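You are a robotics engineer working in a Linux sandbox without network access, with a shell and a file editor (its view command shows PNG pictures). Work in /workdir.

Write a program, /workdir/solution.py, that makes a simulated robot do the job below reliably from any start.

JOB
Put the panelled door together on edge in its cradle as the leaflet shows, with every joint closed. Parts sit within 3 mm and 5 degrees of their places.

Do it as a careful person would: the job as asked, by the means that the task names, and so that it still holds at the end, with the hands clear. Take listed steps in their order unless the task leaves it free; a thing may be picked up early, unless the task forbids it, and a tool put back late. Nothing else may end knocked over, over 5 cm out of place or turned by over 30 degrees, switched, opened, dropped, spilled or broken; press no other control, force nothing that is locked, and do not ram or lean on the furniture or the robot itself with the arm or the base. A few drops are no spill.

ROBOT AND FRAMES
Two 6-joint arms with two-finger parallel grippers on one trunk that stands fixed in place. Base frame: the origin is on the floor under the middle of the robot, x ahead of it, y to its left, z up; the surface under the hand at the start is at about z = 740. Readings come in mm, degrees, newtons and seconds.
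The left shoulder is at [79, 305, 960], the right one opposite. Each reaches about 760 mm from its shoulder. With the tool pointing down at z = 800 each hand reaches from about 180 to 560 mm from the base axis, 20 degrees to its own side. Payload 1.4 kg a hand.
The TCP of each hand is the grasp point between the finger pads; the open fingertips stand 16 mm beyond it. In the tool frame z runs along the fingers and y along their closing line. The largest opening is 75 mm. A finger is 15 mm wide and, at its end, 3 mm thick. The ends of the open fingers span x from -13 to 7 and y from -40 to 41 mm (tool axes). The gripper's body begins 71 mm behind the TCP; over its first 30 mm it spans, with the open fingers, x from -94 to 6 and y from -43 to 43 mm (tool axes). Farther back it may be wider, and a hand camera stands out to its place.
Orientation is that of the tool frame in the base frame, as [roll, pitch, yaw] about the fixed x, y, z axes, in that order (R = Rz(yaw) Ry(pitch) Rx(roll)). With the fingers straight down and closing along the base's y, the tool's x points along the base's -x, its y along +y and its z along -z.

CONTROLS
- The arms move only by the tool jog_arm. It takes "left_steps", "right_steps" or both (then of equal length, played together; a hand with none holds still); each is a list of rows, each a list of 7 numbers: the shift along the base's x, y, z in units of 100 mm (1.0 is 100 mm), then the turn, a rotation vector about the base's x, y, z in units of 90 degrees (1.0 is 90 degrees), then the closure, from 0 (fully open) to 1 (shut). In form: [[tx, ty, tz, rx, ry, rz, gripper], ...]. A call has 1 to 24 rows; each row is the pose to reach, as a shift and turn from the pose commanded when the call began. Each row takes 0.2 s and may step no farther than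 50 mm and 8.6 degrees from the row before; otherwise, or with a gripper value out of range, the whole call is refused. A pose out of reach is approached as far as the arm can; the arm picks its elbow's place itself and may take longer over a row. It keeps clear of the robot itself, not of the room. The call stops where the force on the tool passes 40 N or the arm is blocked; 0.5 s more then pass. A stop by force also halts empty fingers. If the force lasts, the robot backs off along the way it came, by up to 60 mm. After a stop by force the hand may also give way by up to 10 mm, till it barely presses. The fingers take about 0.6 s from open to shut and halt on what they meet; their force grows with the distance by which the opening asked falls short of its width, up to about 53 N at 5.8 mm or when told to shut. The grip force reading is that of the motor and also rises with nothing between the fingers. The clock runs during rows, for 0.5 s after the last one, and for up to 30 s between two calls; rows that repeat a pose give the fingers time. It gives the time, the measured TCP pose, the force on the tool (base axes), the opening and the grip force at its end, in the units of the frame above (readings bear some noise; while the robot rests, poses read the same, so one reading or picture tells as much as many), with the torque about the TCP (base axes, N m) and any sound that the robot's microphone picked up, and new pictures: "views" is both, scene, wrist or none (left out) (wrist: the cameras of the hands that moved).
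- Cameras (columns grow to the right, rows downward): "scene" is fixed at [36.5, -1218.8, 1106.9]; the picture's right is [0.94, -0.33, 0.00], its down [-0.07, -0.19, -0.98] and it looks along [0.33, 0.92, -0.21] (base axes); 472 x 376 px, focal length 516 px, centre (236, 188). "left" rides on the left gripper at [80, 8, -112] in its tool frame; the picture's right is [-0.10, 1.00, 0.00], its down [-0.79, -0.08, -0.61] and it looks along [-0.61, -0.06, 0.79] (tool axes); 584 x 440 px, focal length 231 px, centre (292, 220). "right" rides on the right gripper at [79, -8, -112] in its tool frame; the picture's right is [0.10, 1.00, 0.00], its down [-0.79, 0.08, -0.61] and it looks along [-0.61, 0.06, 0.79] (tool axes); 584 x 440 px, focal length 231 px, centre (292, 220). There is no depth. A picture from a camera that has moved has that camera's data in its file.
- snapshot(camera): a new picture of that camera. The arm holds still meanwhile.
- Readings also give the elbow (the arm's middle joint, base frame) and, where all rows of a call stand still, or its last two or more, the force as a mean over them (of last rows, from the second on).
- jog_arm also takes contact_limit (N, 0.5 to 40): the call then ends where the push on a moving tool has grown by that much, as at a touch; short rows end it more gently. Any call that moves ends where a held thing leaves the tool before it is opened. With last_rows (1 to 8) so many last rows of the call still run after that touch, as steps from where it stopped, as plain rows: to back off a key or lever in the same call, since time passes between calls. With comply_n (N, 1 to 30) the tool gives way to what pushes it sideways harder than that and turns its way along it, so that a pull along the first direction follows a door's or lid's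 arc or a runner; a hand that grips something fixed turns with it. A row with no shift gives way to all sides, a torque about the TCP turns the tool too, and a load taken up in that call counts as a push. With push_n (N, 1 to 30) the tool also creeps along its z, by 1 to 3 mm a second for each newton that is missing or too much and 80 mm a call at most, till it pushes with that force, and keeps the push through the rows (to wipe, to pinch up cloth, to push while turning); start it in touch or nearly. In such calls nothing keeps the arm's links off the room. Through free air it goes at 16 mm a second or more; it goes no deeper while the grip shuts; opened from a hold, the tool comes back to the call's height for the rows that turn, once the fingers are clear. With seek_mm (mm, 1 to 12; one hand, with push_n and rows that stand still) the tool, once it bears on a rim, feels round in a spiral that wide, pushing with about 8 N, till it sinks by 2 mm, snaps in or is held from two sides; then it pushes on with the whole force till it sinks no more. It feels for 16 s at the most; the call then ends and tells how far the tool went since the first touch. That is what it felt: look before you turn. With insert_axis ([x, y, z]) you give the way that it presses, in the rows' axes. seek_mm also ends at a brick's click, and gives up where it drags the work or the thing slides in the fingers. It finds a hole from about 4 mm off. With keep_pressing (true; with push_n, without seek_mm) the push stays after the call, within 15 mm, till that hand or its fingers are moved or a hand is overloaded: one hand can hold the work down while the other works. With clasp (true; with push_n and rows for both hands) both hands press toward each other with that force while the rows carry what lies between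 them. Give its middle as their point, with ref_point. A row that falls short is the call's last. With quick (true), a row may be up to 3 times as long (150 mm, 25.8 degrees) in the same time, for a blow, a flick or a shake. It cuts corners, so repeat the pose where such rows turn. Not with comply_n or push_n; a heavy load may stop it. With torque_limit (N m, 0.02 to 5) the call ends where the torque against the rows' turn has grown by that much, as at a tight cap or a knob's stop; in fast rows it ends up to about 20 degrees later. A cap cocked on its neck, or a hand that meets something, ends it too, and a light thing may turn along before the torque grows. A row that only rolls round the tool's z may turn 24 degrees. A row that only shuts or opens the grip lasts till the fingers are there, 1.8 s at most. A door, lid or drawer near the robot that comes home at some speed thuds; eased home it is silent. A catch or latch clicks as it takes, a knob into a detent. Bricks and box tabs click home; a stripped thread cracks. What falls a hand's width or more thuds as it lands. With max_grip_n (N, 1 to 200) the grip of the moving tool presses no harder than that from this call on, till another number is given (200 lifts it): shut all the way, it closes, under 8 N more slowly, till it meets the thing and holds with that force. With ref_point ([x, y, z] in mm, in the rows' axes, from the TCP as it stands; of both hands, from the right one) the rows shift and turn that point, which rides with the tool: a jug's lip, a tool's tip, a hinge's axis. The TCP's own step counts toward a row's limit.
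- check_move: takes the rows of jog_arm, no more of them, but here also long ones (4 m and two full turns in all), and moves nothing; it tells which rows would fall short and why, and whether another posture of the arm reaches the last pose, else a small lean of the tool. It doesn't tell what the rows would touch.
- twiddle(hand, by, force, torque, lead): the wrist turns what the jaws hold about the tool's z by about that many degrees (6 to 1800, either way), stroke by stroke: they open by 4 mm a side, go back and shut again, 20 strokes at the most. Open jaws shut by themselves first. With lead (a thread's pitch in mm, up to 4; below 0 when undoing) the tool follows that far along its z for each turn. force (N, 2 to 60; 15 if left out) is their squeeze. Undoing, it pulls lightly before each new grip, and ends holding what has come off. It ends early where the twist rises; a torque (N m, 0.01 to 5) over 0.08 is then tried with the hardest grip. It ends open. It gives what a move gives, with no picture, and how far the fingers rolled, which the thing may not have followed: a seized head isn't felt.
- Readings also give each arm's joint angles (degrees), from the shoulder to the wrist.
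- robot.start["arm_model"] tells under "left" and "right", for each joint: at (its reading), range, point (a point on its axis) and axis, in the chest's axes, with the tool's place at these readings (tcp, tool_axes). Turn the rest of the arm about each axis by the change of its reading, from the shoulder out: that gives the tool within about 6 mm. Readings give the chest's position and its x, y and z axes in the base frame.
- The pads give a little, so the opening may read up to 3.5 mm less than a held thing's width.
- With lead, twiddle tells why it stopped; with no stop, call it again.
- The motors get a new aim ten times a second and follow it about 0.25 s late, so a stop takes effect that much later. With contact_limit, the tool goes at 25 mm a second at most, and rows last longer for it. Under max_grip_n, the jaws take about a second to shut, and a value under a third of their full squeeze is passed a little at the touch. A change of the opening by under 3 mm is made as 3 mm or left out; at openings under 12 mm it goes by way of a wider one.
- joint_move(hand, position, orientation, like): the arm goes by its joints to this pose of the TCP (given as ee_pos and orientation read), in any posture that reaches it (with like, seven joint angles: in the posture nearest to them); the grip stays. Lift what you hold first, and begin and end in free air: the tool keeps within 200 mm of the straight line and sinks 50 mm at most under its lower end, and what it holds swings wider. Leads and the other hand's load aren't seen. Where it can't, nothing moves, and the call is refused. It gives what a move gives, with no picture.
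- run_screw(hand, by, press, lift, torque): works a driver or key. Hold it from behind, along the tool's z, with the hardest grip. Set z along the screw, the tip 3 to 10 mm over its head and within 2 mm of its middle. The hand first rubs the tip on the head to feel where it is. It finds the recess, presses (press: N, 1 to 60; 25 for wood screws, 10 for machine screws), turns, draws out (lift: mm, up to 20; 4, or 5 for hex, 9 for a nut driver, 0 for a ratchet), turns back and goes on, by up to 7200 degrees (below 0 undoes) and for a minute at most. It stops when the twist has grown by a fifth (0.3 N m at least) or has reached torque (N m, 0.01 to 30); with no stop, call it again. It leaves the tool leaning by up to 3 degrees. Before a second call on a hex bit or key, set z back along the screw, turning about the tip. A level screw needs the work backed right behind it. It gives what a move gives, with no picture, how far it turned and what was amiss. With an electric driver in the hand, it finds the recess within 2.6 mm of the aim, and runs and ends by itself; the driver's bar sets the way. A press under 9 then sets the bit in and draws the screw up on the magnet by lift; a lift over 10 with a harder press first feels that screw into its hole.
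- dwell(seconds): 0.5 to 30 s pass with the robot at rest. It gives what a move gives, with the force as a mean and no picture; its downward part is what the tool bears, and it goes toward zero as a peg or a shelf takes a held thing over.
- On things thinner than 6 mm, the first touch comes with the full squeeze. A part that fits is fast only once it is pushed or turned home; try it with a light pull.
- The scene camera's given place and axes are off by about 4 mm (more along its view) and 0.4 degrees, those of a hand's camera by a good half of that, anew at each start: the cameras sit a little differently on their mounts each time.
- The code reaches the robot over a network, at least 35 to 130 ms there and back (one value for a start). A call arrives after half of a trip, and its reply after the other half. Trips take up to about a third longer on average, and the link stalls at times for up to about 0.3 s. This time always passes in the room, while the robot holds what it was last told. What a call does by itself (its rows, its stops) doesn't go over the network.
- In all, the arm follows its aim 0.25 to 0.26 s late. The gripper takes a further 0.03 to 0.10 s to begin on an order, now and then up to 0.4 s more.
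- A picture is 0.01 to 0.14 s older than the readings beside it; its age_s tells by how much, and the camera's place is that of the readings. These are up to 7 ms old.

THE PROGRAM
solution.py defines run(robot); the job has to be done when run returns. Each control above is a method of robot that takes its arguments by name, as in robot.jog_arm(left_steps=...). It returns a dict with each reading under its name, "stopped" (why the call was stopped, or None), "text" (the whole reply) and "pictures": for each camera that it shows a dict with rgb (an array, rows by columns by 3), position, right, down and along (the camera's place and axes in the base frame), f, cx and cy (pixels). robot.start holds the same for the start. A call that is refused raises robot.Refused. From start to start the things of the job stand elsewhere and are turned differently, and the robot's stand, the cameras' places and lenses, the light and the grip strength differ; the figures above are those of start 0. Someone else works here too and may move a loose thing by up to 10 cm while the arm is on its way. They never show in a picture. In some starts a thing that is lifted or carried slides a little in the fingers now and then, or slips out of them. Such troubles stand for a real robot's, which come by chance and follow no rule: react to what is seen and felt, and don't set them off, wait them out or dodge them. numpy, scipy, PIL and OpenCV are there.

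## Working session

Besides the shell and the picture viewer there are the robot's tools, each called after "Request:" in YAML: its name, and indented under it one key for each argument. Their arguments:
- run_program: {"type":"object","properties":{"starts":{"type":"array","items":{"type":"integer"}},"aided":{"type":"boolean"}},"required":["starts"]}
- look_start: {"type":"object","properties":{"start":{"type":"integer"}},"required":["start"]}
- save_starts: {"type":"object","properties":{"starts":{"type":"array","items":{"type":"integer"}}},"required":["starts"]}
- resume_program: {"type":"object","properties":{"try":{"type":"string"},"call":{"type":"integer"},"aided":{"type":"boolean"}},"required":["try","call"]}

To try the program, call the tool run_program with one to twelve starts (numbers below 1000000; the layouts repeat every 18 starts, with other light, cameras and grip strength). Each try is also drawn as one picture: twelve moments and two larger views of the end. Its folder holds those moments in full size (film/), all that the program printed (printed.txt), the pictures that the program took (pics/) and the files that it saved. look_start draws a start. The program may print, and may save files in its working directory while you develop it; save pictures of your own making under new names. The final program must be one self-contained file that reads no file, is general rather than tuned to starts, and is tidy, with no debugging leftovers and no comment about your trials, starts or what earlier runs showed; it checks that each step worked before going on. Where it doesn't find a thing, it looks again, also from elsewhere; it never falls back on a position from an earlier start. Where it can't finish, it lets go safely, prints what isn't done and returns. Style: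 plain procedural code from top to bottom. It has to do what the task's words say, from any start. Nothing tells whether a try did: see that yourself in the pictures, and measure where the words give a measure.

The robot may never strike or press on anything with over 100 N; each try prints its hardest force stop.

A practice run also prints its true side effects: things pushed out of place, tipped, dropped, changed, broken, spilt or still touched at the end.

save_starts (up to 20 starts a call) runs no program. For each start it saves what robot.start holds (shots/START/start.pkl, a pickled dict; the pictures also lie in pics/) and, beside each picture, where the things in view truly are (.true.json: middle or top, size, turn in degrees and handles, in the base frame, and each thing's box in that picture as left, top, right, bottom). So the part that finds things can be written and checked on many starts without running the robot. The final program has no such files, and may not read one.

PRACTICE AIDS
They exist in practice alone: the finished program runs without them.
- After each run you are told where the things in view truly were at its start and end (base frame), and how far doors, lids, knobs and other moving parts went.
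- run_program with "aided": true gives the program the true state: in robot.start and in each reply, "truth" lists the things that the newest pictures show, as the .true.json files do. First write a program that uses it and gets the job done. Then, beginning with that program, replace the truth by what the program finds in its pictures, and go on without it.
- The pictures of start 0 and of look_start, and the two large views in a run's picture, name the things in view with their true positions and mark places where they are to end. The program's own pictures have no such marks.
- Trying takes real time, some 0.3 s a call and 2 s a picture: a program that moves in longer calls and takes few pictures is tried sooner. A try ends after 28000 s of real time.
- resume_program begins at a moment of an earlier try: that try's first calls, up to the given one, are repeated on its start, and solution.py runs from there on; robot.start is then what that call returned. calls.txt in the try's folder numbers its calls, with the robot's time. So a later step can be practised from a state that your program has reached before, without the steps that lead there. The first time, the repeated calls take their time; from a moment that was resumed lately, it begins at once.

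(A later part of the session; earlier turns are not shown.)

View /workdir/dev/s.png

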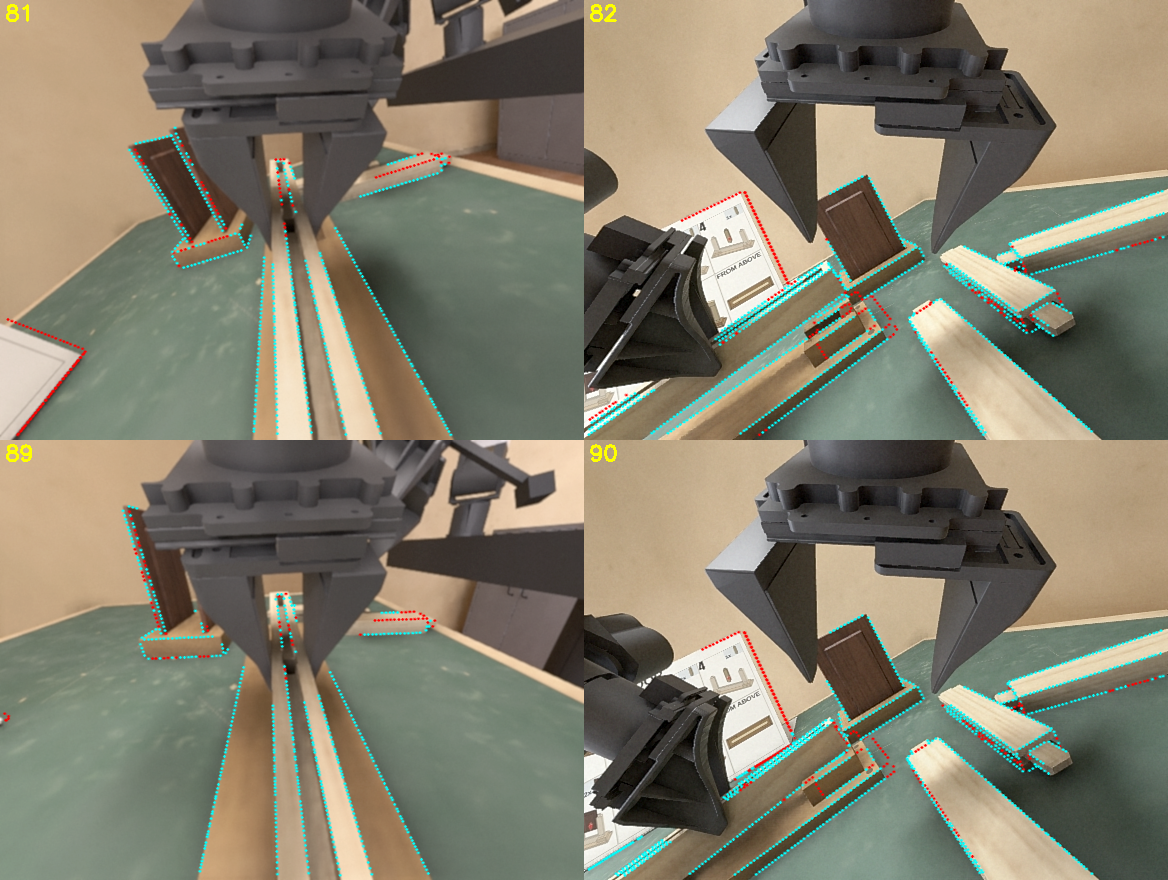

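```bash
cd /workdir; wc -l src/*.py; cat src/a_kin.py src/b_see.py
```

```text
  152 src/a_kin.py
  185 src/b_see.py
  222 src/c_world.py
  256 src/d_move.py
  384 src/e_find.py
  205 src/f_grasp.py
  525 src/g_work.py
 1929 total
"""Puts the panelled door together in its cradle.

The hand cameras are fitted to box models of the parts. A Kalman filter turns these fits into the poses of the parts
and the errors of both arms. Grasps and paths are planned on that estimate, and the joints are mated by touch.
Lengths are in mm, angles in degrees, forces in N. A part's x is its thickness, its y runs along the door, its z up.
"""
from contextlib import suppress
from functools import cache
from itertools import islice
from types import SimpleNamespace

import cv2
import numpy as np
from scipy.sparse.csgraph import dijkstra
from scipy.spatial.transform import Rotation as Rot

HANDS = ("left", "right")
OTHER = {"left": "right", "right": "left"}
SIDE = {"left": 1.0, "right": -1.0}
Q_LOW = np.array([-148.0, -88.0, 30.0, -88.0, 2.0, -118.0])
Q_HIGH = np.array([173.0, 118.0, 175.0, 88.0, 178.0, 118.0])
EX, EY, EZ = np.eye(3)


# ---------------------------------------------------------------- poses and arm kinematics

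def pose(R=None, p=(0.0, 0.0, 0.0)):
    R = np.eye(3) if R is None else R
    T = np.zeros(np.broadcast_shapes(R.shape[:-2], np.shape(p)[:-1]) + (4, 4))
    T[..., :3, :3], T[..., :3, 3], T[..., 3, 3] = R, p, 1.0
    return T


def rot(vector):
    return cv2.Rodrigues(np.radians(np.asarray(vector, float)))[0]


def twist(e):
    return pose(rot(e[3:]), e[:3])


def turn_of(T):
    return Rot.from_matrix(T[..., :3, :3]).as_rotvec(degrees=True)


def inv(T):
    R = np.swapaxes(T[..., :3, :3], -1, -2)
    return pose(R, -(R @ T[..., :3, 3:])[..., 0])


def apply(T, points):
    points = np.asarray(points, float)
    if points.ndim == 1:
        return T[..., :3, :3] @ points + T[..., :3, 3]
    return points @ np.swapaxes(T[..., :3, :3], -1, -2) + T[..., None, :3, 3]


def shifted(T, d):
    return pose(T[..., :3, :3], T[..., :3, 3] + d)


def turned(T, vector, point):
    """The pose T turned about a point of the base frame."""
    R = rot(vector)
    return pose(R, point - R @ point) @ T


def between(A, B, s):
    return pose(rot(s * turn_of(B @ inv(A))) @ A[:3, :3], (1 - s) * A[:3, 3] + s * B[:3, 3])


def adjoint(T):
    """Maps a small motion in the frame T to the same motion about the base frame's origin."""
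    R = T[:3, :3]
    return np.block([[R, np.radians(np.cross(T[:3, 3], R.T)).T], [np.zeros((3, 3)), R]])


def chain(hand, q):
    """Points and axes of the six joints, and the tool's pose, for one posture or many."""
    s = SIDE[hand]
    q1, q2, q3, q4, q5, q6 = np.moveaxis(np.radians(q)[..., None], -2, 0)
    phi, psi, theta, swing, roll = -s * q1, q2 + q3 - np.pi / 2, q2 + q3 + q4 - np.pi / 2, s * (q5 - np.pi / 2), -s * q6
    out, n = np.cos(phi) * EX + np.sin(phi) * EY, np.cos(phi) * EY - np.sin(phi) * EX
    base = (60.0, 300.0 * s, 960.0) + 0 * out
    shoulder = base + 20 * out
    elbow = shoulder + 264 * (np.sin(q2) * out + np.cos(q2) * EZ)
    fore = elbow + (245 * np.cos(psi) + 60 * np.sin(psi)) * out + (60 * np.cos(psi) - 245 * np.sin(psi)) * EZ
    u, v = np.cos(theta) * out - np.sin(theta) * EZ, np.sin(theta) * out + np.cos(theta) * EZ
    wrist = fore + 74 * u
    z, y0 = np.cos(swing) * u + np.sin(swing) * n, np.cos(swing) * n - np.sin(swing) * u
    x, y = np.sin(roll) * y0 - np.cos(roll) * v, np.cos(roll) * y0 + np.sin(roll) * v
    return (np.stack([base, shoulder, elbow, fore, wrist, wrist], -2),
            np.stack([0 * n - s * EZ, n, n, n, s * v, -s * z], -2),
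            pose(np.stack([x, y, z], -1), wrist + 166.3 * z + 44 * x))


def fk(hand, q):
    return chain(hand, q)[2]


def ik(hand, T, reach=516.0):
    """Joint angles for tool poses (one or many), drawn in to where the wrist is within reach of the shoulder."""
    s = SIDE[hand]
    x, z = T[..., :3, 0], T[..., :3, 2]
    w = T[..., :3, 3] - 166.3 * z - 44 * x - (60.0, 300.0 * s, 960.0)
    phi = np.arctan2(w[..., 1], w[..., 0])
    c, sn = np.cos(phi), np.sin(phi)
    zr, zn = c * z[..., 0] + sn * z[..., 1], c * z[..., 1] - sn * z[..., 0]
    xr, xn = c * x[..., 0] + sn * x[..., 1], c * x[..., 1] - sn * x[..., 0]
    theta = (np.arctan2(-z[..., 2], zr) + np.pi / 2) % (2 * np.pi) - np.pi / 2
    r = np.hypot(w[..., 0], w[..., 1]) - 20 - 74 * np.cos(theta)
    h = w[..., 2] + 74 * np.sin(theta)
    d, lean = np.clip(np.hypot(r, h), 20, reach), np.arctan2(r, h)
    swing = np.arcsin(np.clip(zn, -1, 1))
    q2 = lean - np.arccos((d * d + 264 ** 2 - 245 ** 2 - 60 ** 2) / (2 * 264 * d))
    psi = np.arctan2(264 * np.cos(q2) - d * np.cos(lean), d * np.sin(lean) - 264 * np.sin(q2)) + np.arctan2(60, 245)
    xu = xr * np.cos(theta) - x[..., 2] * np.sin(theta)
    xv = xr * np.sin(theta) + x[..., 2] * np.cos(theta)
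    roll = np.arctan2(np.cos(swing) * xn - np.sin(swing) * xu, -xv)
    return np.degrees(np.stack([-s * phi, q2, psi - q2 + np.pi / 2, theta - psi, np.pi / 2 + s * swing, -s * roll], -1))


def leeway(q):
    """Degrees left to the nearest joint limit; negative for postures that the arm can't take."""
    return np.minimum(q - Q_LOW, Q_HIGH - q).min(-1)


def jacobian(hand, q, point):
    """Shift of a point that rides on the tool, and the turn, per degree of each joint."""
    points, axes, _ = chain(hand, q)
    return np.swapaxes(np.concatenate([np.radians(np.cross(axes, point[..., None, :] - points)), axes], -1), -1, -2)


def gravity(hand, q):
    """Torque (N m) that the arm's weight puts on each joint."""
    points, axes, T = chain(hand, q)
    middles = [(points[..., k, :] + points[..., min(k + 1, 5), :]) / 2 for k in range(1, 5)] + [apply(T, (-35, 0, -90))]
    torque = 0.0
    for k, (mass, middle) in enumerate(zip((1.47, 0.98, 0.47, 0.4, 0.8), middles)):
        lever = middle[..., None, :] - points
        torque += 0.00981 * mass * (lever[..., 0] * axes[..., 1] - lever[..., 1] * axes[..., 0]) * (np.arange(6) < k + 2)
    return torque


def read_pose(reading, hand):
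    R = Rot.from_euler("xyz", reading[hand + "_orientation"], degrees=True).as_matrix()
    return pose(R, reading[hand + "_ee_pos"])


def tool(p, yaw=0.0, tilt=0.0, roll=0.0):
    """Tool pose: fingers down, tilted forward, headed by yaw and rolled about the fingers."""
    return pose(rot(yaw * EZ) @ rot((180 - tilt) * EY) @ rot(roll * EZ), p)


# ---------------------------------------------------------------- edges of box models in a picture

GAMMA = 2.2


def blocks(boxes, stuff="robot"):
    """A body made of boxes (x0, x1, y0, y1, z0, z1)."""
    boxes = np.array(boxes, float).reshape(-1, 3, 2)
    return {"low": boxes.min(-1), "high": boxes.max(-1), "stuff": stuff}


def solid(boxes, stuff, rims=(), blunt=np.inf, edged=True):
    """A body with points along its boxes' edges and along further rims, none farther than blunt from z = 0."""
    model = blocks(boxes, stuff)
    lines = [(np.array(a, float), np.array(b, float), False) for a, b in rims]
    for low, high in zip(model["low"], model["high"]) if edged else ():
        for k in range(3):
            for a, b in ((low, low), (low, high), (high, low), (high, high)):
                corner = np.where(np.arange(3) == (k + 1) % 3, a, b)
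                lines.append((np.where(np.arange(3) == k, low, corner), np.where(np.arange(3) == k, high, corner), True))
    found = []
    for start, end, boxed in lines:
        length = np.linalg.norm(end - start)
        t = (end - start) / length
        s = np.arange(0.5, length, 1.0)
        P = start + s[:, None] * t
        keep = np.abs(P[:, 2]) < blunt
        if boxed:
            u, v = np.roll(t, 1) * 0.02, np.roll(t, 2) * 0.02
            Q = P[:, None, None] + np.array([u + v, u - v, v - u, -u - v])[:, None]
            keep &= np.all((Q > model["low"]) & (Q < model["high"]), -1).any(-1).sum(-1) % 2 == 1
        found.append((P[keep], np.tile(t, (keep.sum(), 1)), np.minimum(s, length - s)[keep]))
    model["points"], model["tangents"], model["room"] = (np.concatenate(a) for a in zip(*found))
    return model


def gripper_mask(hand, opening, shape):
    """Where a hand's camera sees its own gripper."""
    s = np.clip(opening / 75.0, 0, 1)
    outlines = [([(291, 187), (292, 210), (290, 335), (245, 335), (221, 299), (228, 279), (279, 213)],
                 [(230, 192), (236, 210), (235, 335), (187, 350), (123, 305), (135, 287), (215, 215)]),
                ([(292, 187), (304, 212), (350, 270), (366, 316), (345, 360), (303, 300), (291, 200)],
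                 [(357, 182), (377, 206), (452, 259), (488, 307), (440, 364), (367, 300), (353, 195)]),
                ([(188, 305), (360, 298), (360, 340), (180, 340)], [(300, 300), (480, 290), (440, 340), (300, 340)]),
                ([(187, 335), (428, 326), (438, 386), (383, 441), (224, 441), (186, 398), (173, 378)],) * 2]
    mask = np.zeros(shape[:2], np.uint8)
    for shut, wide in outlines:
        cv2.fillPoly(mask, [np.round((1 - s) * np.array(shut) + s * np.array(wide)).astype(np.int32)], 1)
    mask = cv2.dilate(mask, cv2.getStructuringElement(cv2.MORPH_ELLIPSE, (19, 19)))
    return (mask if hand == "left" else mask[:, ::-1]) > 0


def camera_pose(picture):
    u, _, vt = np.linalg.svd(np.array([picture["right"], picture["down"], picture["along"]]).T)
    return pose(u @ vt, picture["position"])


def project(view, X):
    return view["f"] * X[..., :2] / np.maximum(X[..., 2:], 1.0) + view["centre"]


def cast(scene, rays):
    """Depth, index of the thing and face normal where rays from the camera first meet the scene."""
    depth, thing, normal = np.full(len(rays), np.inf), np.full(len(rays), -1), np.zeros((len(rays), 3))
    for k, (model, T) in enumerate(scene):
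        origin = -T[:3, :3].T @ T[:3, 3]
        d = 1.0 / (rays @ T[:3, :3] + 1e-12)[:, None]
        a, b = (model["low"] - origin) * d, (model["high"] - origin) * d
        near = np.minimum(a, b)
        enter = near.max(-1)
        enter[(enter > np.maximum(a, b).min(-1)) | (enter < 0)] = np.inf
        box = enter.argmin(1)
        first = enter[np.arange(len(rays)), box]
        hit = np.flatnonzero(first < depth)
        depth[hit], thing[hit] = first[hit], k
        normal[hit] = T[:3, :3].T[near[hit, box[hit]].argmax(-1)]
    return depth, thing, normal


def visible_edges(view, scene, wanted, spacing=5.0):
    """Points on the edges that should show. The scene lists (model, pose in the camera's frame)."""
    height, width = view["mask"].shape
    found = []
    for k in wanted:
        model, T = scene[k]
        X, t = apply(T, model["points"]), model["tangents"] @ T[:3, :3].T
        uv = project(view, X)
        step = project(view, X + t) - uv
        speed = np.linalg.norm(step, axis=1) + 1e-9
        i = np.flatnonzero((X[:, 2] > 15) & np.all((uv > 4) & (uv < (width - 5, height - 5)), 1)
                           & (model["room"] * speed > 1.5))
        i = i[~view["mask"][uv[i, 1].astype(int), uv[i, 0].astype(int)]]
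        i = i[np.diff(np.floor(np.cumsum(speed[i]) / spacing), prepend=-1) > 0]
        found.append((np.full(len(i), k), i, X[i], uv[i], step[i] / speed[i, None]))
    thing, index, X, uv, along = (np.concatenate(a) for a in zip(*found))
    across = np.c_[-along[:, 1], along[:, 0]]
    pixels = np.vstack([uv, uv - 1.2 * across, uv + 1.2 * across])
    depth, hit, normal = cast(scene, np.c_[(pixels - view["centre"]) / view["f"], np.ones(len(pixels))])
    depth, hit, normal = depth.reshape(3, -1), hit.reshape(3, -1), normal.reshape(3, -1, 3)
    stuff = np.array([m["stuff"] for m, _ in scene] + [""])[hit]
    alike = (stuff[1] == stuff[2]) & (np.abs((normal[1] * normal[2]).sum(1)) > 0.9)
    rim = np.abs(depth[1] - X[:, 2]) + np.abs(depth[2] - X[:, 2]) < 0.1 * X[:, 2]
    keep = (depth[0] > X[:, 2] - 0.7) & ((hit[1] == thing) | (hit[2] == thing)) & (~alike | rim)
    keep &= (stuff[1] != "robot") & (stuff[2] != "robot")
    outward = (stuff[2] == "table").astype(float) - (stuff[1] == "table")
    edges = {"thing": thing, "index": index, "X": X, "uv": uv, "across": across, "outward": outward}
    return {key: value[keep] for key, value in edges.items()}


def edge_profiles(view, edges, reach):
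    """How much of an edge the picture shows at each half pixel across the expected edges."""
    s = np.arange(-reach - 0.5, reach + 0.51, 0.5)
    across = edges["across"]
    along = np.c_[across[:, 1], -across[:, 0]]
    grid = (edges["uv"][:, None] + s[:, None] * across[:, None]).astype(np.float32)
    strips = [cv2.remap(view["light"], grid + np.float32(a * along[:, None]), None, cv2.INTER_CUBIC,
                        borderMode=cv2.BORDER_REPLICATE) for a in (-1.6, 0.0, 1.6)]
    light = sum(strips) / 3
    colour = 255 * np.maximum(light, 0) ** (1 / GAMMA)
    gradient = np.linalg.norm(light[:, 2:] - light[:, :-2], axis=-1)
    contrast = np.linalg.norm(colour[:, 4:] - colour[:, :-4], axis=-1) / (1.2 + colour[:, 2:-2].mean(-1) / 55)
    redness = (colour[..., 0] - colour[..., 1]) / (colour.sum(-1) + 40)
    redness = np.pad(redness, ((0, 0), (3, 3)), "edge")
    drop = (redness[:, :-8] - redness[:, 8:]) * edges["outward"][:, None]
    trust = np.where(edges["outward"][:, None] != 0, np.clip(0.6 + 14 * drop, 0.05, 1.2), 0.8)
    hidden = cv2.remap(view["mask"].astype(np.uint8), grid[:, 1:-1].copy(), None, cv2.INTER_NEAREST,
                       borderMode=cv2.BORDER_CONSTANT, borderValue=1) > 0
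    left, middle, right = gradient[:, :-2], gradient[:, 1:-1], gradient[:, 2:]
    peak = (middle > left) & (middle >= right) & (contrast > 3) & ~hidden[:, 1:-1]
    peak &= middle > 0.3 * cv2.dilate(gradient, np.ones((1, 9), np.uint8))[:, 1:-1]
    place = s[2:-2] + 0.25 * (left - right) / np.minimum(left - 2 * middle + right, -1e-9) * peak
    strength = peak * trust[:, 1:-1] * contrast ** 2 / (contrast ** 2 + 100)
    return place, strength


def nearest_edges(place, strength, blur):
    """For each expected offset, the offset of the likeliest edge and how well it fits."""
    rows = np.arange(len(place))[:, None]
    top = np.argsort(-strength, 1)[:, :8]
    at, weight = place[rows, top], strength[rows, top]
    s = (np.arange(place.shape[1]) - (place.shape[1] - 1) / 2) * 0.5
    fit = weight[:, None] / (1 + ((at[:, None] - s[:, None]) / blur) ** 2) ** 2
    best = fit.argmax(-1)
    return at[rows, best], fit.max(-1)


def edge_jacobian(view, edges):
    """Pixels across each edge per mm of shift and per degree of turn about the camera, in its axes."""
    X, n = edges["X"], edges["across"]
    g = np.c_[n, -(n * X[:, :2]).sum(1) / X[:, 2]] * (view["f"] / X[:, 2:])
    return np.c_[g, np.radians(np.cross(X, g))]


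def align(view, edges, J, known, tries, reach):
    """The best change of unit-variance parameters, now at known, for edges that move by J per unit of them."""
    place, strength = edge_profiles(view, edges, reach)
    rows = np.arange(len(J))
    spread = np.percentile(np.linalg.norm(J, axis=1), 80)
    E = np.random.default_rng(0).normal(size=(tries, J.shape[1])) * min(1.1, reach / 2.5 / spread)
    E[0] = 0
    for blur in [b for b in (6.0, 3.0) if b < reach / 2] + [1.6, 0.9]:
        at, fit = nearest_edges(place, strength, blur)
        for _ in range(4):
            cell = np.round(2 * E @ J.T + (place.shape[1] - 1) / 2).astype(int)
            inside = (cell >= 0) & (cell < place.shape[1])
            cell = np.clip(cell, 0, place.shape[1] - 1)
            target, quality = at[rows, cell], fit[rows, cell] * inside
            weight = quality / (0.7 * blur) ** 2
            score = quality.sum(1) - 0.5 * ((E + known) ** 2).sum(1)
            H = (J.T * weight[:, None]) @ J + np.eye(J.shape[1])
            E = np.linalg.solve(H, ((weight * target) @ J - known)[..., None])[..., 0]
        order = np.argsort(-score)
        result = E[order[0]], H[order[0]], quality[order[0]]
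        E = E[order[:max(1, len(E) // 2)]]
    return result


def sample(view, image, X):
    """An image's values at points of the camera's frame, and whether the camera sees there."""
    uv = project(view, X).astype(np.float32).reshape(-1, X.shape[-2], 2)
    values = cv2.remap(image, uv, None, cv2.INTER_LINEAR)
    hidden = cv2.remap(view["mask"].astype(np.uint8), uv, None, cv2.INTER_NEAREST, borderValue=1)
    return values.reshape(X.shape[:-1] + image.shape[2:]), (hidden.reshape(X.shape[:-1]) == 0) & (X[..., 2] > 10)
```

```bash
cd /workdir; cat src/c_world.py src/d_move.py
```

```text
# ---------------------------------------------------------------- the things, and what is known of them and the arms

TABLE = 740.0
STAND = (-150, 155, -460, 460, 600, 865)
BOTH = (1, -1)
STILE_RIMS = np.array([((x * half, s * y0, 18), (x * half, s * y1, 18)) for x in BOTH for s in BOTH
                       for half, y0, y1 in ((4.2, 0, 8.5), (3.3, 8.5, 112), (4.2, 112, 132))]
                      + [((-4.2, s * 132, 18), (4.2, s * 132, 18)) for s in BOTH])
PANEL_RIMS = [rim for x in BOTH for s in BOTH for rim in (((x * 3, s * 50, -73.7), (x * 3, s * 50, 73.7)),
                                                          ((x * 1.7, -50, s * 75), (x * 1.7, 50, s * 75)))]
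MODELS = {
    "cradle": solid([(-40, 40, -170, 170, 0, 12)] + [(-26, 26, s * 140.5, s * 156, 12, 34) for s in BOTH]
                    + [(x * 10.5, x * 26, s * 96, s * 140.5, 12, 34) for x in BOTH for s in BOTH], "beech"),
    "bottom stile": solid([(-10, 10, -140, 140, -18, 18)], "ash", STILE_RIMS),
    "top stile": solid([(-10, 10, -140, 140, -18, 18)], "ash", -STILE_RIMS),
    "rail": solid([(-10, 10, -18, 18, -69, 69)] + [(-4, 4, -10, 10, s * 69, s * 87) for s in BOTH], "ash",
                  [((x * 3.3, -18, -69), (x * 3.3, -18, 69)) for x in BOTH], 85),
    "muntin": solid([(-10, 10, -16, 16, -69, 69)] + [(-4, 4, -8.5, 8.5, s * 69, s * 87) for s in BOTH], "ash",
                    [((x * 3.3, s * 16, -69), (x * 3.3, s * 16, 69)) for x in BOTH for s in BOTH], 85),
    "panel": solid([(-3, 3, -50, 50, -73.7, 73.7), (-1.7, 1.7, -50, 50, -75, 75), (-5.5, 5.5, -35, 35, -58, 58)], "walnut",
                   PANEL_RIMS, edged=False),
    "holder": solid([(-48, 48, -65, 65, 0, 25)], "beech"),
    "leaflet": solid([(0, 1, -210, 210, 0, 305)], "paper"),
}
KINDS = {name: name.removeprefix("first ").removeprefix("second ") for name in (
    "cradle", "bottom stile", "top stile", "first rail", "second rail", "muntin", "holder", "first panel",
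    "second panel", "leaflet")}
STILES = ("bottom stile", "top stile")
RAILS = ("first rail", "second rail")
STICKS = RAILS + ("muntin",)
PANELS = ("first panel", "second panel")
SLOTS = {panel: pose(None, (x, 0, 83)) for panel, x in zip(PANELS, (-26, 26))}
GRIP_WIDTH = {"bottom stile": 20, "top stile": 20, "rail": 36, "muntin": 32, "panel": 11}

# Each arm's errors: joint offsets, backlash, scatter from move to move, bending per N m, its foot, its camera.
OFFSET, PLAY, WOBBLE, BENDING, FOOT, MOUNT = (slice(6 * k, 6 * k + 6) for k in range(6))
ARM_MEAN = np.r_[np.zeros(6), -0.15, -0.04, 0, 0, -0.1, -0.1, np.zeros(6), 0, 0.02, 0, 0.3, 0.2, 0, np.zeros(12)]
ARM_SIGMA = np.r_[[1.8] * 6, [0.08] * 6, 0.06, 0.07, 0.07, 0.1, 0.1, 0.1, 0, 0.05, 0.05, 0.25, 0.25, 0,
                  3, 3, 3, 1.0, 1.0, 0, 2, 2, 3, 0.25, 0.25, 0.25]
ARM_AT = {"left": np.arange(36), "right": np.arange(36, 72)}
THING_AT = {name: np.arange(6) + 72 + 6 * k for k, name in enumerate(KINDS)}
STATES = 72 + 6 * len(KINDS)
STIFFNESS = np.radians([80.0, 80.0, 80.0, 10.0, 10.0, 10.0])
FRICTION = np.array([0.35, 1.0, 0.95, 0.8, 0.7, 0.75])


def new_state(robot):
    S = SimpleNamespace(robot=robot, things={}, arms={}, missing=set(KINDS), in_holder=set(PANELS), done=[], looks=0,
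                        unsure=set(), hints=[], lenience=0.0, failures=[], holder_turn=0.0, left_end=400.0,
                        x=np.zeros(STATES), P=np.zeros((STATES, STATES)))
    for hand in HANDS:
        at = ARM_AT[hand]
        S.x[at], S.P[at, at] = ARM_MEAN, ARM_SIGMA ** 2
        q, picture = ik(hand, read_pose(robot.start, hand)), robot.start["pictures"][hand]
        lens = {"f": picture["f"], "centre": np.array([picture["cx"], picture["cy"]]) - 0.5, "shape": np.shape(picture["rgb"])}
        S.arms[hand] = SimpleNamespace(q=q, aim=q, side=np.zeros(6), lash=np.zeros(6), sag=np.zeros(6), adrift=False,
                                       friction=FRICTION.copy(), closure=0.0, width=robot.start[hand + "_width"], holds=None,
                                       mount=inv(fk(hand, q)) @ camera_pose(picture), lens=lens)
    return S


def fork(S):
    """A copy of the state to try something on."""
    return SimpleNamespace(**{**vars(S), "things": dict(S.things), "x": S.x.copy(), "P": S.P.copy()})


def note_posture(S, hand, q):
    arm, at = S.arms[hand], ARM_AT[hand][WOBBLE]
    if np.abs(q - arm.q).max() > 0.25:
        S.x[at] = S.P[at] = S.P[:, at] = 0
        S.P[at, at] = ARM_SIGMA[WOBBLE] ** 2
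    arm.lash = np.where(np.abs(q - arm.q) > 2, arm.side, np.clip(arm.lash + (q - arm.q) / 0.16, -1, 1))
    arm.q = q


def take_readings(S, reply):
    for hand, arm in S.arms.items():
        note_posture(S, hand, ik(hand, read_pose(reply, hand)))
        arm.width = reply[hand + "_width"]


def foot_pose(S, hand):
    foot = pose(None, (60.0, 300.0 * SIDE[hand], 900.0))
    return foot @ twist(S.x[ARM_AT[hand]][FOOT]) @ inv(foot), foot


def bent(S, hand, q):
    """True joint angles for these readings."""
    errors = S.x[ARM_AT[hand]]
    return q + errors[OFFSET] + errors[BENDING] * gravity(hand, q)


def solve(S, hand, T):
    """The joint readings at which the tool truly has these poses."""
    true = ik(hand, inv(foot_pose(S, hand)[0]) @ T)
    return 2 * true - bent(S, hand, true)


def strain(S, hand):
    """Torque (N m) with which each joint presses on the work."""
    arm = S.arms[hand]
    beyond = arm.aim - arm.q - arm.sag
    return STIFFNESS * (beyond - np.clip(beyond, -1.3 * FRICTION, 1.3 * FRICTION))


def hand_state(S, hand):
    """The tool's true pose, and how it moves with each error."""
    arm, at = S.arms[hand], ARM_AT[hand]
    errors = S.x[at]
    load = gravity(hand, arm.q) - strain(S, hand)
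    q = arm.q + errors[OFFSET] + errors[PLAY] * arm.lash + errors[WOBBLE] + errors[BENDING] * load
    base, foot = foot_pose(S, hand)
    J = adjoint(base) @ jacobian(hand, q, np.zeros(3))
    rows = np.zeros((6, STATES))
    rows[:, at[:30]] = np.hstack([J, J * arm.lash, J, J * load, adjoint(foot)])
    return base @ fk(hand, q), rows


def thing_state(S, name):
    thing = S.things[name]
    T, rows = hand_state(S, thing.hand) if thing.hand else (pose(), np.zeros((6, STATES)))
    T = T @ thing.T @ twist(S.x[THING_AT[name]])
    rows[:, THING_AT[name]] = adjoint(T)
    return T, rows


def camera_state(S, view):
    T, rows = hand_state(S, view["hand"])
    at = ARM_AT[view["hand"]][MOUNT]
    T = T @ S.arms[view["hand"]].mount @ twist(S.x[at])
    rows[:, at] = adjoint(T)
    return T, rows


def hand_pose(S, hand):
    return hand_state(S, hand)[0]


def where(S, name):
    return thing_state(S, name)[0]


def grip_of(S, name):
    """The pose of the tool that holds a part, in the part's frame."""
    return inv(where(S, name)) @ hand_pose(S, S.things[name].hand)


def loosen(S, name, sigma, frame=None):
    """Allows for an unknown shift and turn of a thing, in the given frame or in base axes about its middle."""
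    T = where(S, name)
    A = adjoint(inv(T) @ (pose(None, T[:3, 3]) if frame is None else frame)) * sigma
    S.P[np.ix_(THING_AT[name], THING_AT[name])] += A @ A.T


def define(S, name, T, sigma, rows=0.0, hand=None, frame=None):
    """Gives a thing a pose whose error follows the rows, and is otherwise as large as sigma."""
    carrier, carried = hand_state(S, hand) if hand else (pose(), np.zeros((6, STATES)))
    F = np.eye(STATES)
    F[THING_AT[name]] = adjoint(inv(T)) @ (rows - carried)
    S.P, S.x[THING_AT[name]] = F @ S.P @ F.T, 0
    S.things[name] = SimpleNamespace(T=inv(carrier) @ T, hand=hand)
    loosen(S, name, sigma, frame)


def gripper_body(width):
    steps = ((-13, 6, 9, 16), (-19, 9, 1, 9), (-27, 12, -8, 1), (-38, 15, -18, -8), (-52, 18, -29, -18),
             (-72, 22, -42, -29), (-94, 28, -71, -42))
    boxes = [(x, 7, s * width / 2, s * (width / 2 + y), z0, z1) for x, y, z0, z1 in steps for s in BOTH]
    return blocks(boxes + [(-94, 8, -48, 48, -101, -61), (-79, -9, -36, 36, -200, -101), (-9, 105, -24, 24, -141, -106)])


def arm_bodies(S, hand, q=None):
    """An arm as boxes: gripper, wrist, forearm and upper arm."""
    points, axes, T = chain(hand, bent(S, hand, S.arms[hand].q if q is None else q))
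    base = foot_pose(S, hand)[0]
    bodies = [(gripper_body(S.arms[hand].width), base @ T)]
    for k in (3, 2, 1):
        along = points[k + 1] - points[k]
        length = np.linalg.norm(along)
        R = np.array([along / length, axes[1], np.cross(along / length, axes[1])]).T
        bodies.append((blocks([(-35, length + 35, -45, 45, -40, 103 if k == 3 else 40)]), base @ pose(R, points[k])))
    return bodies


def scene_from(S, view, C):
    """The known things, then the other arm and the room, in the frame of the camera at C."""
    bodies = [(MODELS[KINDS[name]], where(S, name)) for name in S.things] + arm_bodies(S, OTHER[view["hand"]])
    room = [(blocks([STAND]), pose()), (blocks([(100, 860, -650, 900, 700, TABLE - 3)], "table"), pose())]
    return [(model, inv(C) @ T) for model, T in bodies + room]


def fit(S, view, names, limit=40):
    """Fits the named things to a picture. Gives the new x and P, and each thing's count and quality of edges."""
    start, order = S.x, list(S.things)
    values, vectors = np.linalg.eigh(S.P)
    root, e = vectors * np.sqrt(np.maximum(values, 0)), np.zeros(STATES)
    result = start, S.P, {}
    for step in range(5):
        C, camera_rows = camera_state(S, view)
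        edges = visible_edges(view, scene_from(S, view, C), [order.index(name) for name in names], 5.0 if step else 7.0)
        if len(edges["uv"]) < 10:
            break
        pixels, A = edge_jacobian(view, edges) @ adjoint(inv(C)), np.zeros((len(edges["uv"]), STATES))
        for name in names:
            own = edges["thing"] == order.index(name)
            A[own] = pixels[own] @ ((thing_state(S, name)[1] - camera_rows) @ root)
        values, vectors = np.linalg.eigh(A.T @ A)
        V = vectors[:, -max(1, (values > 0.02).sum()):]
        reach = int(np.clip(3 * np.percentile(np.linalg.norm(A, axis=1), 80), 4, (limit, 8, 4, 4, 4)[step]))
        change, H, quality = align(view, edges, A @ V, e @ V, 1 if reach == 4 else reach ** 2 // 6, reach)
        e = V @ (e @ V + change)
        S.x = start + root @ e
        gain = root @ V
        seen = {name: quality[edges["thing"] == order.index(name)] for name in names}
        result = (S.x, S.P - gain @ (np.eye(len(H)) - np.linalg.inv(H)) @ gain.T,
                  {name: (len(q), q.mean()) for name, q in seen.items() if len(q)})
        if step and np.abs(A @ V @ change).max() < 0.7:
            break
    S.x = start
    return result


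# ---------------------------------------------------------------- keeping clear of things, and moving

FIXTURES = blocks([(100, 1100, -1100, 1100, 600, TABLE), STAND, (-45, 45, -45, 45, 865, 1700)]
                  + [(15, 105, s * 255, s * 345, 865, 1000) for s in BOTH])
JOINT_WEIGHT = np.array([1.0, 1.0, 0.8, 0.6, 0.5, 0.3])
UNREACHED = "can't reach there"


class Trouble(Exception):
    """A step that didn't work out."""


class NoWay(Trouble):
    """A place that a hand can't get to."""


@cache
def hand_balls(width):
    """Balls (x, y, z, radius) that make up a gripper with this opening."""
    balls = [(x, y, -76, 15) for x in (-80, -55, -30, -6) for y in (-30, 0, 30)]
    balls += [(-44, 0, -105, 42), (-44, 0, -135, 36), (-44, 0, -166, 48), (88, 0, -123, 24), (50, 0, -123, 10)]
    for z in np.linspace(14, -68, 8):
        far = np.interp(z, (-58, 14), (-91, -11))
        for x in np.linspace(far, 5, int((5 - far) / 15) + 2):
            balls += [(x, s * (width / 2 + y), z, 2) for s in BOTH for y in (2, np.interp(z, (-58, 14), (25, 3)))]
    return np.array(balls, float)


def part_balls(name, T):
    model = MODELS[KINDS[name]]
    sizes = np.ceil((model["high"][0] - model["low"][0]) / 14).astype(int) + 1
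    grid = np.meshgrid(*map(np.linspace, model["low"][0], model["high"][0], np.where(sizes > 3, sizes, 2)))
    tips = np.vstack([model["low"], model["high"]])
    points = apply(T, np.vstack([np.stack(grid, -1).reshape(-1, 3), tips]))
    return np.c_[points, np.zeros(len(points))]


def as_boxes(bodies):
    frames = np.concatenate([inv(T @ pose(None, (m["low"] + m["high"]) / 2)) for m, T in bodies])
    return frames.astype(np.float32), np.concatenate([(m["high"] - m["low"]) / 2 for m, _ in bodies]).astype(np.float32)


def obstacles(S, hand=None, skip=None, extra=()):
    """Boxes to keep clear of: the room, the things, and with a wide berth a hand's fellow and further arm bodies."""
    names = [name for name in S.things if name != skip and S.things[name].hand in (None, OTHER.get(hand))]
    arms = [({"low": model["low"] - 28, "high": model["high"] + 28}, T)
            for model, T in list(extra) + (arm_bodies(S, OTHER[hand]) if hand else [])]
    beyond = blocks([(100, 1100, S.left_end, 1200, 600, TABLE + 115)] + [(220, 1100, -1100, 1100, 600, TABLE + 160)] * ("holder" not in S.things))
    return as_boxes([(FIXTURES, pose()), (beyond, pose())] + [(MODELS[KINDS[name]], where(S, name)) for name in names] + arms)


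def box_distances(boxes, points):
    frames, halves = boxes
    local = (points.astype(np.float32) @ frames[:, :3, :3].reshape(-1, 3).T).reshape(points.shape[:-1] + (-1, 3))
    out = np.abs(local + frames[:, :3, 3]) - halves
    x, y, z = np.moveaxis(np.maximum(out, 0), -1, 0)
    return np.sqrt(x * x + y * y + z * z) + np.minimum(np.maximum(np.maximum(out[..., 0], out[..., 1]), out[..., 2]), 0)


def gap(balls, T, boxes):
    return (box_distances(boxes, apply(T, balls[:, :3])).min(-1) - balls[:, 3]).min(-1)


def clearance(S, hand, Q, balls, boxes):
    """How near the arm, with these balls on its tool, comes to the boxes in each posture."""
    points, axes, T = chain(hand, bent(S, hand, np.atleast_2d(Q)))
    upper, fore = (points[:, k, None] + np.linspace(0, 1, 5)[:, None] * (points[:, k + 1] - points[:, k])[:, None] for k in (1, 2))
    hand_points = apply(T, balls[:, :3])
    motor = points[:, 4:5] + SIDE[hand] * np.array([[42], [72]]) * axes[:, 4:5]
    centres = apply(foot_pose(S, hand)[0], np.concatenate([hand_points, upper[:, 2:4], fore, motor], 1))
    radii = np.r_[balls[:, 3], 40, 40, 55, 45, 45, 45, 52, 42, 49]
    near = box_distances(boxes, centres[:, np.r_[0:len(balls):7, -9:0]]).min((0, 1)) < 170
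    near[0] = True
    own = np.linalg.norm(hand_points[:, :, None] - upper[:, None], axis=-1).min(-1) - balls[:, 3] - 40
    return np.minimum((box_distances((boxes[0][near], boxes[1][near]), centres).min(-1) - radii).min(-1), own.min(-1))


def carried_balls(S, hand):
    arm = S.arms[hand]
    if arm.holds is None:
        return hand_balls(round(arm.width))
    return np.vstack([hand_balls(round(arm.width)), part_balls(arm.holds, inv(hand_pose(S, hand)) @ where(S, arm.holds))])


def steps_between(hand, a, b, shift, turn):
    """Postures on the joints' straight way from a to b, which move the tool by no more than shift and turn each."""
    T = fk(hand, np.linspace(a, b, 13))
    step = max(np.linalg.norm(np.diff(T[:, :3, 3], axis=0), axis=1).max() / shift,
               np.linalg.norm(turn_of(T[1:] @ inv(T[:-1])), axis=1).max() / turn)
    return np.linspace(a, b, int(12 * step) + 2)[1:]


def way_out(S, hand, q):
    """Postures on the roomiest straight way from a narrow place to free air."""
    balls, boxes, T = carried_balls(S, hand), obstacles(S, hand), fk(hand, bent(S, hand, q))
    ways = []
    for direction in np.stack(np.meshgrid((-1, -0.3, 0, 0.3, 1), (-1, -0.3, 0, 0.3, 1), (0.01, 1)), -1).reshape(-1, 3):
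        Q = solve(S, hand, shifted(T, np.arange(0, 200, 8)[:, None] * direction / np.linalg.norm(direction)))
        rooms = np.where(leeway(Q) > 0, clearance(S, hand, Q, balls, boxes), -99)
        ways += [(rooms[:n].min() + min(rooms[n - 1], 28) / 5 - n / 50, [q, *Q[1:n]]) for n in range(1, len(Q))]
    return max(ways, key=lambda way: way[0])[1]


def route(S, hand, start, goal, margin):
    """Postures that lead from the start to the goal through free air, if there are any."""
    balls, boxes = carried_balls(S, hand), obstacles(S, hand)
    ends = np.array([start, goal])
    room = clearance(S, hand, ends, balls, boxes)

    def free(a, b):
        Q = steps_between(hand, a, b, 16, 4)
        away = np.linalg.norm((Q[:, None] - ends) * JOINT_WEIGHT, axis=-1)
        return np.all(clearance(S, hand, Q, balls, boxes) > np.minimum(room - 2 + margin ** 2 / 480 * away, margin).min(1))

    if free(start, goal):
        return [goal]
    rng = np.random.default_rng(margin)
    moves = [(-back, 0, up) for back in (0, 60, 120) for up in (0, 40, 90, 150, 220)][1:]
    lifted = [solve(S, hand, shifted(T, np.array(moves))) for T in fk(hand, bent(S, hand, ends))]
    spread = start + rng.random((240, 1)) * (goal - start) + rng.normal(size=(240, 6)) * 22 * rng.random((240, 1)) ** 0.5
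    nodes = np.vstack(lifted + [spread])
    nodes = nodes[leeway(nodes) > 3]
    nodes = np.vstack([ends, nodes[np.concatenate([clearance(S, hand, Q, balls, boxes) for Q in np.array_split(nodes, 8)]) > margin + 4]])
    cost = np.linalg.norm((nodes[:, None] - nodes) * JOINT_WEIGHT, axis=-1) ** 1.1 + 8
    checked = set()
    for _ in range(250):
        length, after = dijkstra(cost, indices=1, return_predecessors=True)
        if length[0] > 1e5:
            break
        path = [0]
        while path[-1] != 1:
            path.append(after[path[-1]])
        blocked = next(((a, b) for a, b in zip(path, path[1:])
                        if (a, b) not in checked and not (free(nodes[a], nodes[b]) and not checked.add((a, b)))), None)
        if blocked is None:
            return list(nodes[path[1:]])
        cost[blocked] = cost[blocked[::-1]] = 1e6
    return []


def lose(S, name):
    """Notes that a part has fallen to somewhere below."""
    define(S, name, pose(None, (*where(S, name)[:2, 3], TABLE - 200)), 1.0)
    S.missing = S.missing | {name}


def notice_drop(S):
    """Gives a part up for lost if the fingers that held it have shut."""
    for hand, arm in S.arms.items():
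        name = arm.holds
        if name and arm.width < GRIP_WIDTH[KINDS[name]] - 8:
            arm.holds = None
            lose(S, name)
            raise Trouble(f"the {name} has slipped out of the {hand} hand")


def send(S, hand, aims):
    """Plays joint aims as rows of tool poses, unless one is out of reach. Tells why the hand stopped, if it did."""
    arm = S.arms[hand]
    aims = np.clip(aims, Q_LOW + 0.3, Q_HIGH - 0.3)
    Q = np.vstack([steps_between(hand, a, b, 45, 7.8) for a, b in zip([arm.aim, *aims], aims)])
    for some in np.array_split(Q, (len(Q) + 23) // 24):
        A, T = fk(hand, arm.aim), fk(hand, some)
        rows = np.c_[(T[:, :3, 3] - A[:3, 3]) / 100, turn_of(T @ inv(A)) / 90, np.full(len(T), arm.closure)]
        steps = {hand + "_steps": rows.tolist()}
        if np.abs(rows[:, :6]).max() > 1e-4 and "would fall short" in S.robot.check_move(**steps)["text"]:
            return UNREACHED
        reply = S.robot.jog_arm(**steps)
        arm.aim = some[-1]
        take_readings(S, reply)
        for each in S.arms.values() if reply["stopped"] else [arm] * ("out of reach" in reply["text"]):
            each.aim, each.adrift = each.q, True
        notice_drop(S)
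        if "leant on" in reply["text"]:
            raise Trouble(f"the {hand} arm has touched something")
        if reply["stopped"]:
            return "was stopped"
    return None


def lead(S, hand, Q):
    """Aims that carry the joints through these postures against their friction."""
    arm = S.arms[hand]
    last, aims = arm.q, []
    friction = arm.friction * np.interp(np.abs(Q - arm.q).max(0), (1, 3), (0.75, 1))
    for q in Q:
        moves = np.abs(q - last) > 0.1
        arm.side, last = np.where(moves, np.sign(q - last), arm.side), np.where(moves, q, last)
        aims.append(q + arm.sag + arm.side * friction)
    return np.array(aims)


def move(S, hand, Q):
    """Goes through postures in free air, and learns how far the joints stay behind."""
    arm = S.arms[hand]
    far = np.abs(Q[-1] - arm.q) > 2
    stopped = send(S, hand, lead(S, hand, np.array([*Q, Q[-1], Q[-1]])))
    if stopped:
        raise (NoWay if stopped == UNREACHED else Trouble)(f"the {hand} hand {stopped}")
    behind = np.clip(Q[-1] - arm.q, -1.5, 1.5)
    arm.sag = np.clip(arm.sag + np.where(far, 0.6, 0.35) * behind, -2.5, 2.5)
    arm.friction = np.clip(arm.friction + 0.12 * far * arm.side * behind, 0.7 * FRICTION, 1.4 * FRICTION)


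def travel(S, hand, goal):
    """Takes a free way to a posture."""
    if leeway(goal) <= 0:
        raise NoWay(f"the {hand} hand {UNREACHED}")
    Q, out, back = [S.arms[hand].q], [], []
    way = route(S, hand, Q[0], goal, 24)
    if not way:
        out, back = way_out(S, hand, Q[0]), way_out(S, hand, goal)[::-1]
        way = route(S, hand, out[-1], back[0], 24) or route(S, hand, out[-1], back[0], 12)
    if not way:
        raise NoWay(f"there is no free way for the {hand} hand")
    for q in out[1:] + way + back[1:]:
        Q += [*steps_between(hand, Q[-1], q, 32, 6.5), q]
    move(S, hand, Q[1:])


def postures(S, hand, poses):
    """Readings for these true tool poses, exact near the present one and never at full stretch."""
    Q = solve(S, hand, np.array([hand_pose(S, hand), *poses]))
    Q = ik(hand, fk(hand, Q[1:] + S.arms[hand].q - Q[0]), 510)
    if leeway(Q).min() < -5:
        raise NoWay(f"the {hand} hand {UNREACHED}")
    return Q


def line(A, B, step):
    """Poses on the straight way from A to B, about step mm apart."""
    length = np.linalg.norm(B[:3, 3] - A[:3, 3]) + 3 * np.linalg.norm(turn_of(B @ inv(A)))
    return [between(A, B, s) for s in np.linspace(0, 1, int(length / step) + 2)[1:]]


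def glide(S, hand, T, step=8.0):
    move(S, hand, postures(S, hand, line(hand_pose(S, hand), T, step)))


def settle(S, hand, T, within=1.2, point=(0, 0, 0)):
    """Glides to a pose, and corrects till a point of the tool's frame is near to its place."""
    for k in range(5):
        now = hand_pose(S, hand)
        if np.linalg.norm(apply(now, point) - apply(T, point)) < within + k / 2 and np.linalg.norm(turn_of(now @ inv(T))) < 1 + k / 4:
            return
        glide(S, hand, T)
    if np.linalg.norm(apply(hand_pose(S, hand), point) - apply(T, point)) > 7:
        raise Trouble(f"something is in the way of the {hand} hand")


def set_fingers(S, hand, opening):
    arm = S.arms[hand]
    arm.closure = float(np.clip(1 - opening / 75, 0, 1))
    return send(S, hand, [arm.aim] * 3)
```

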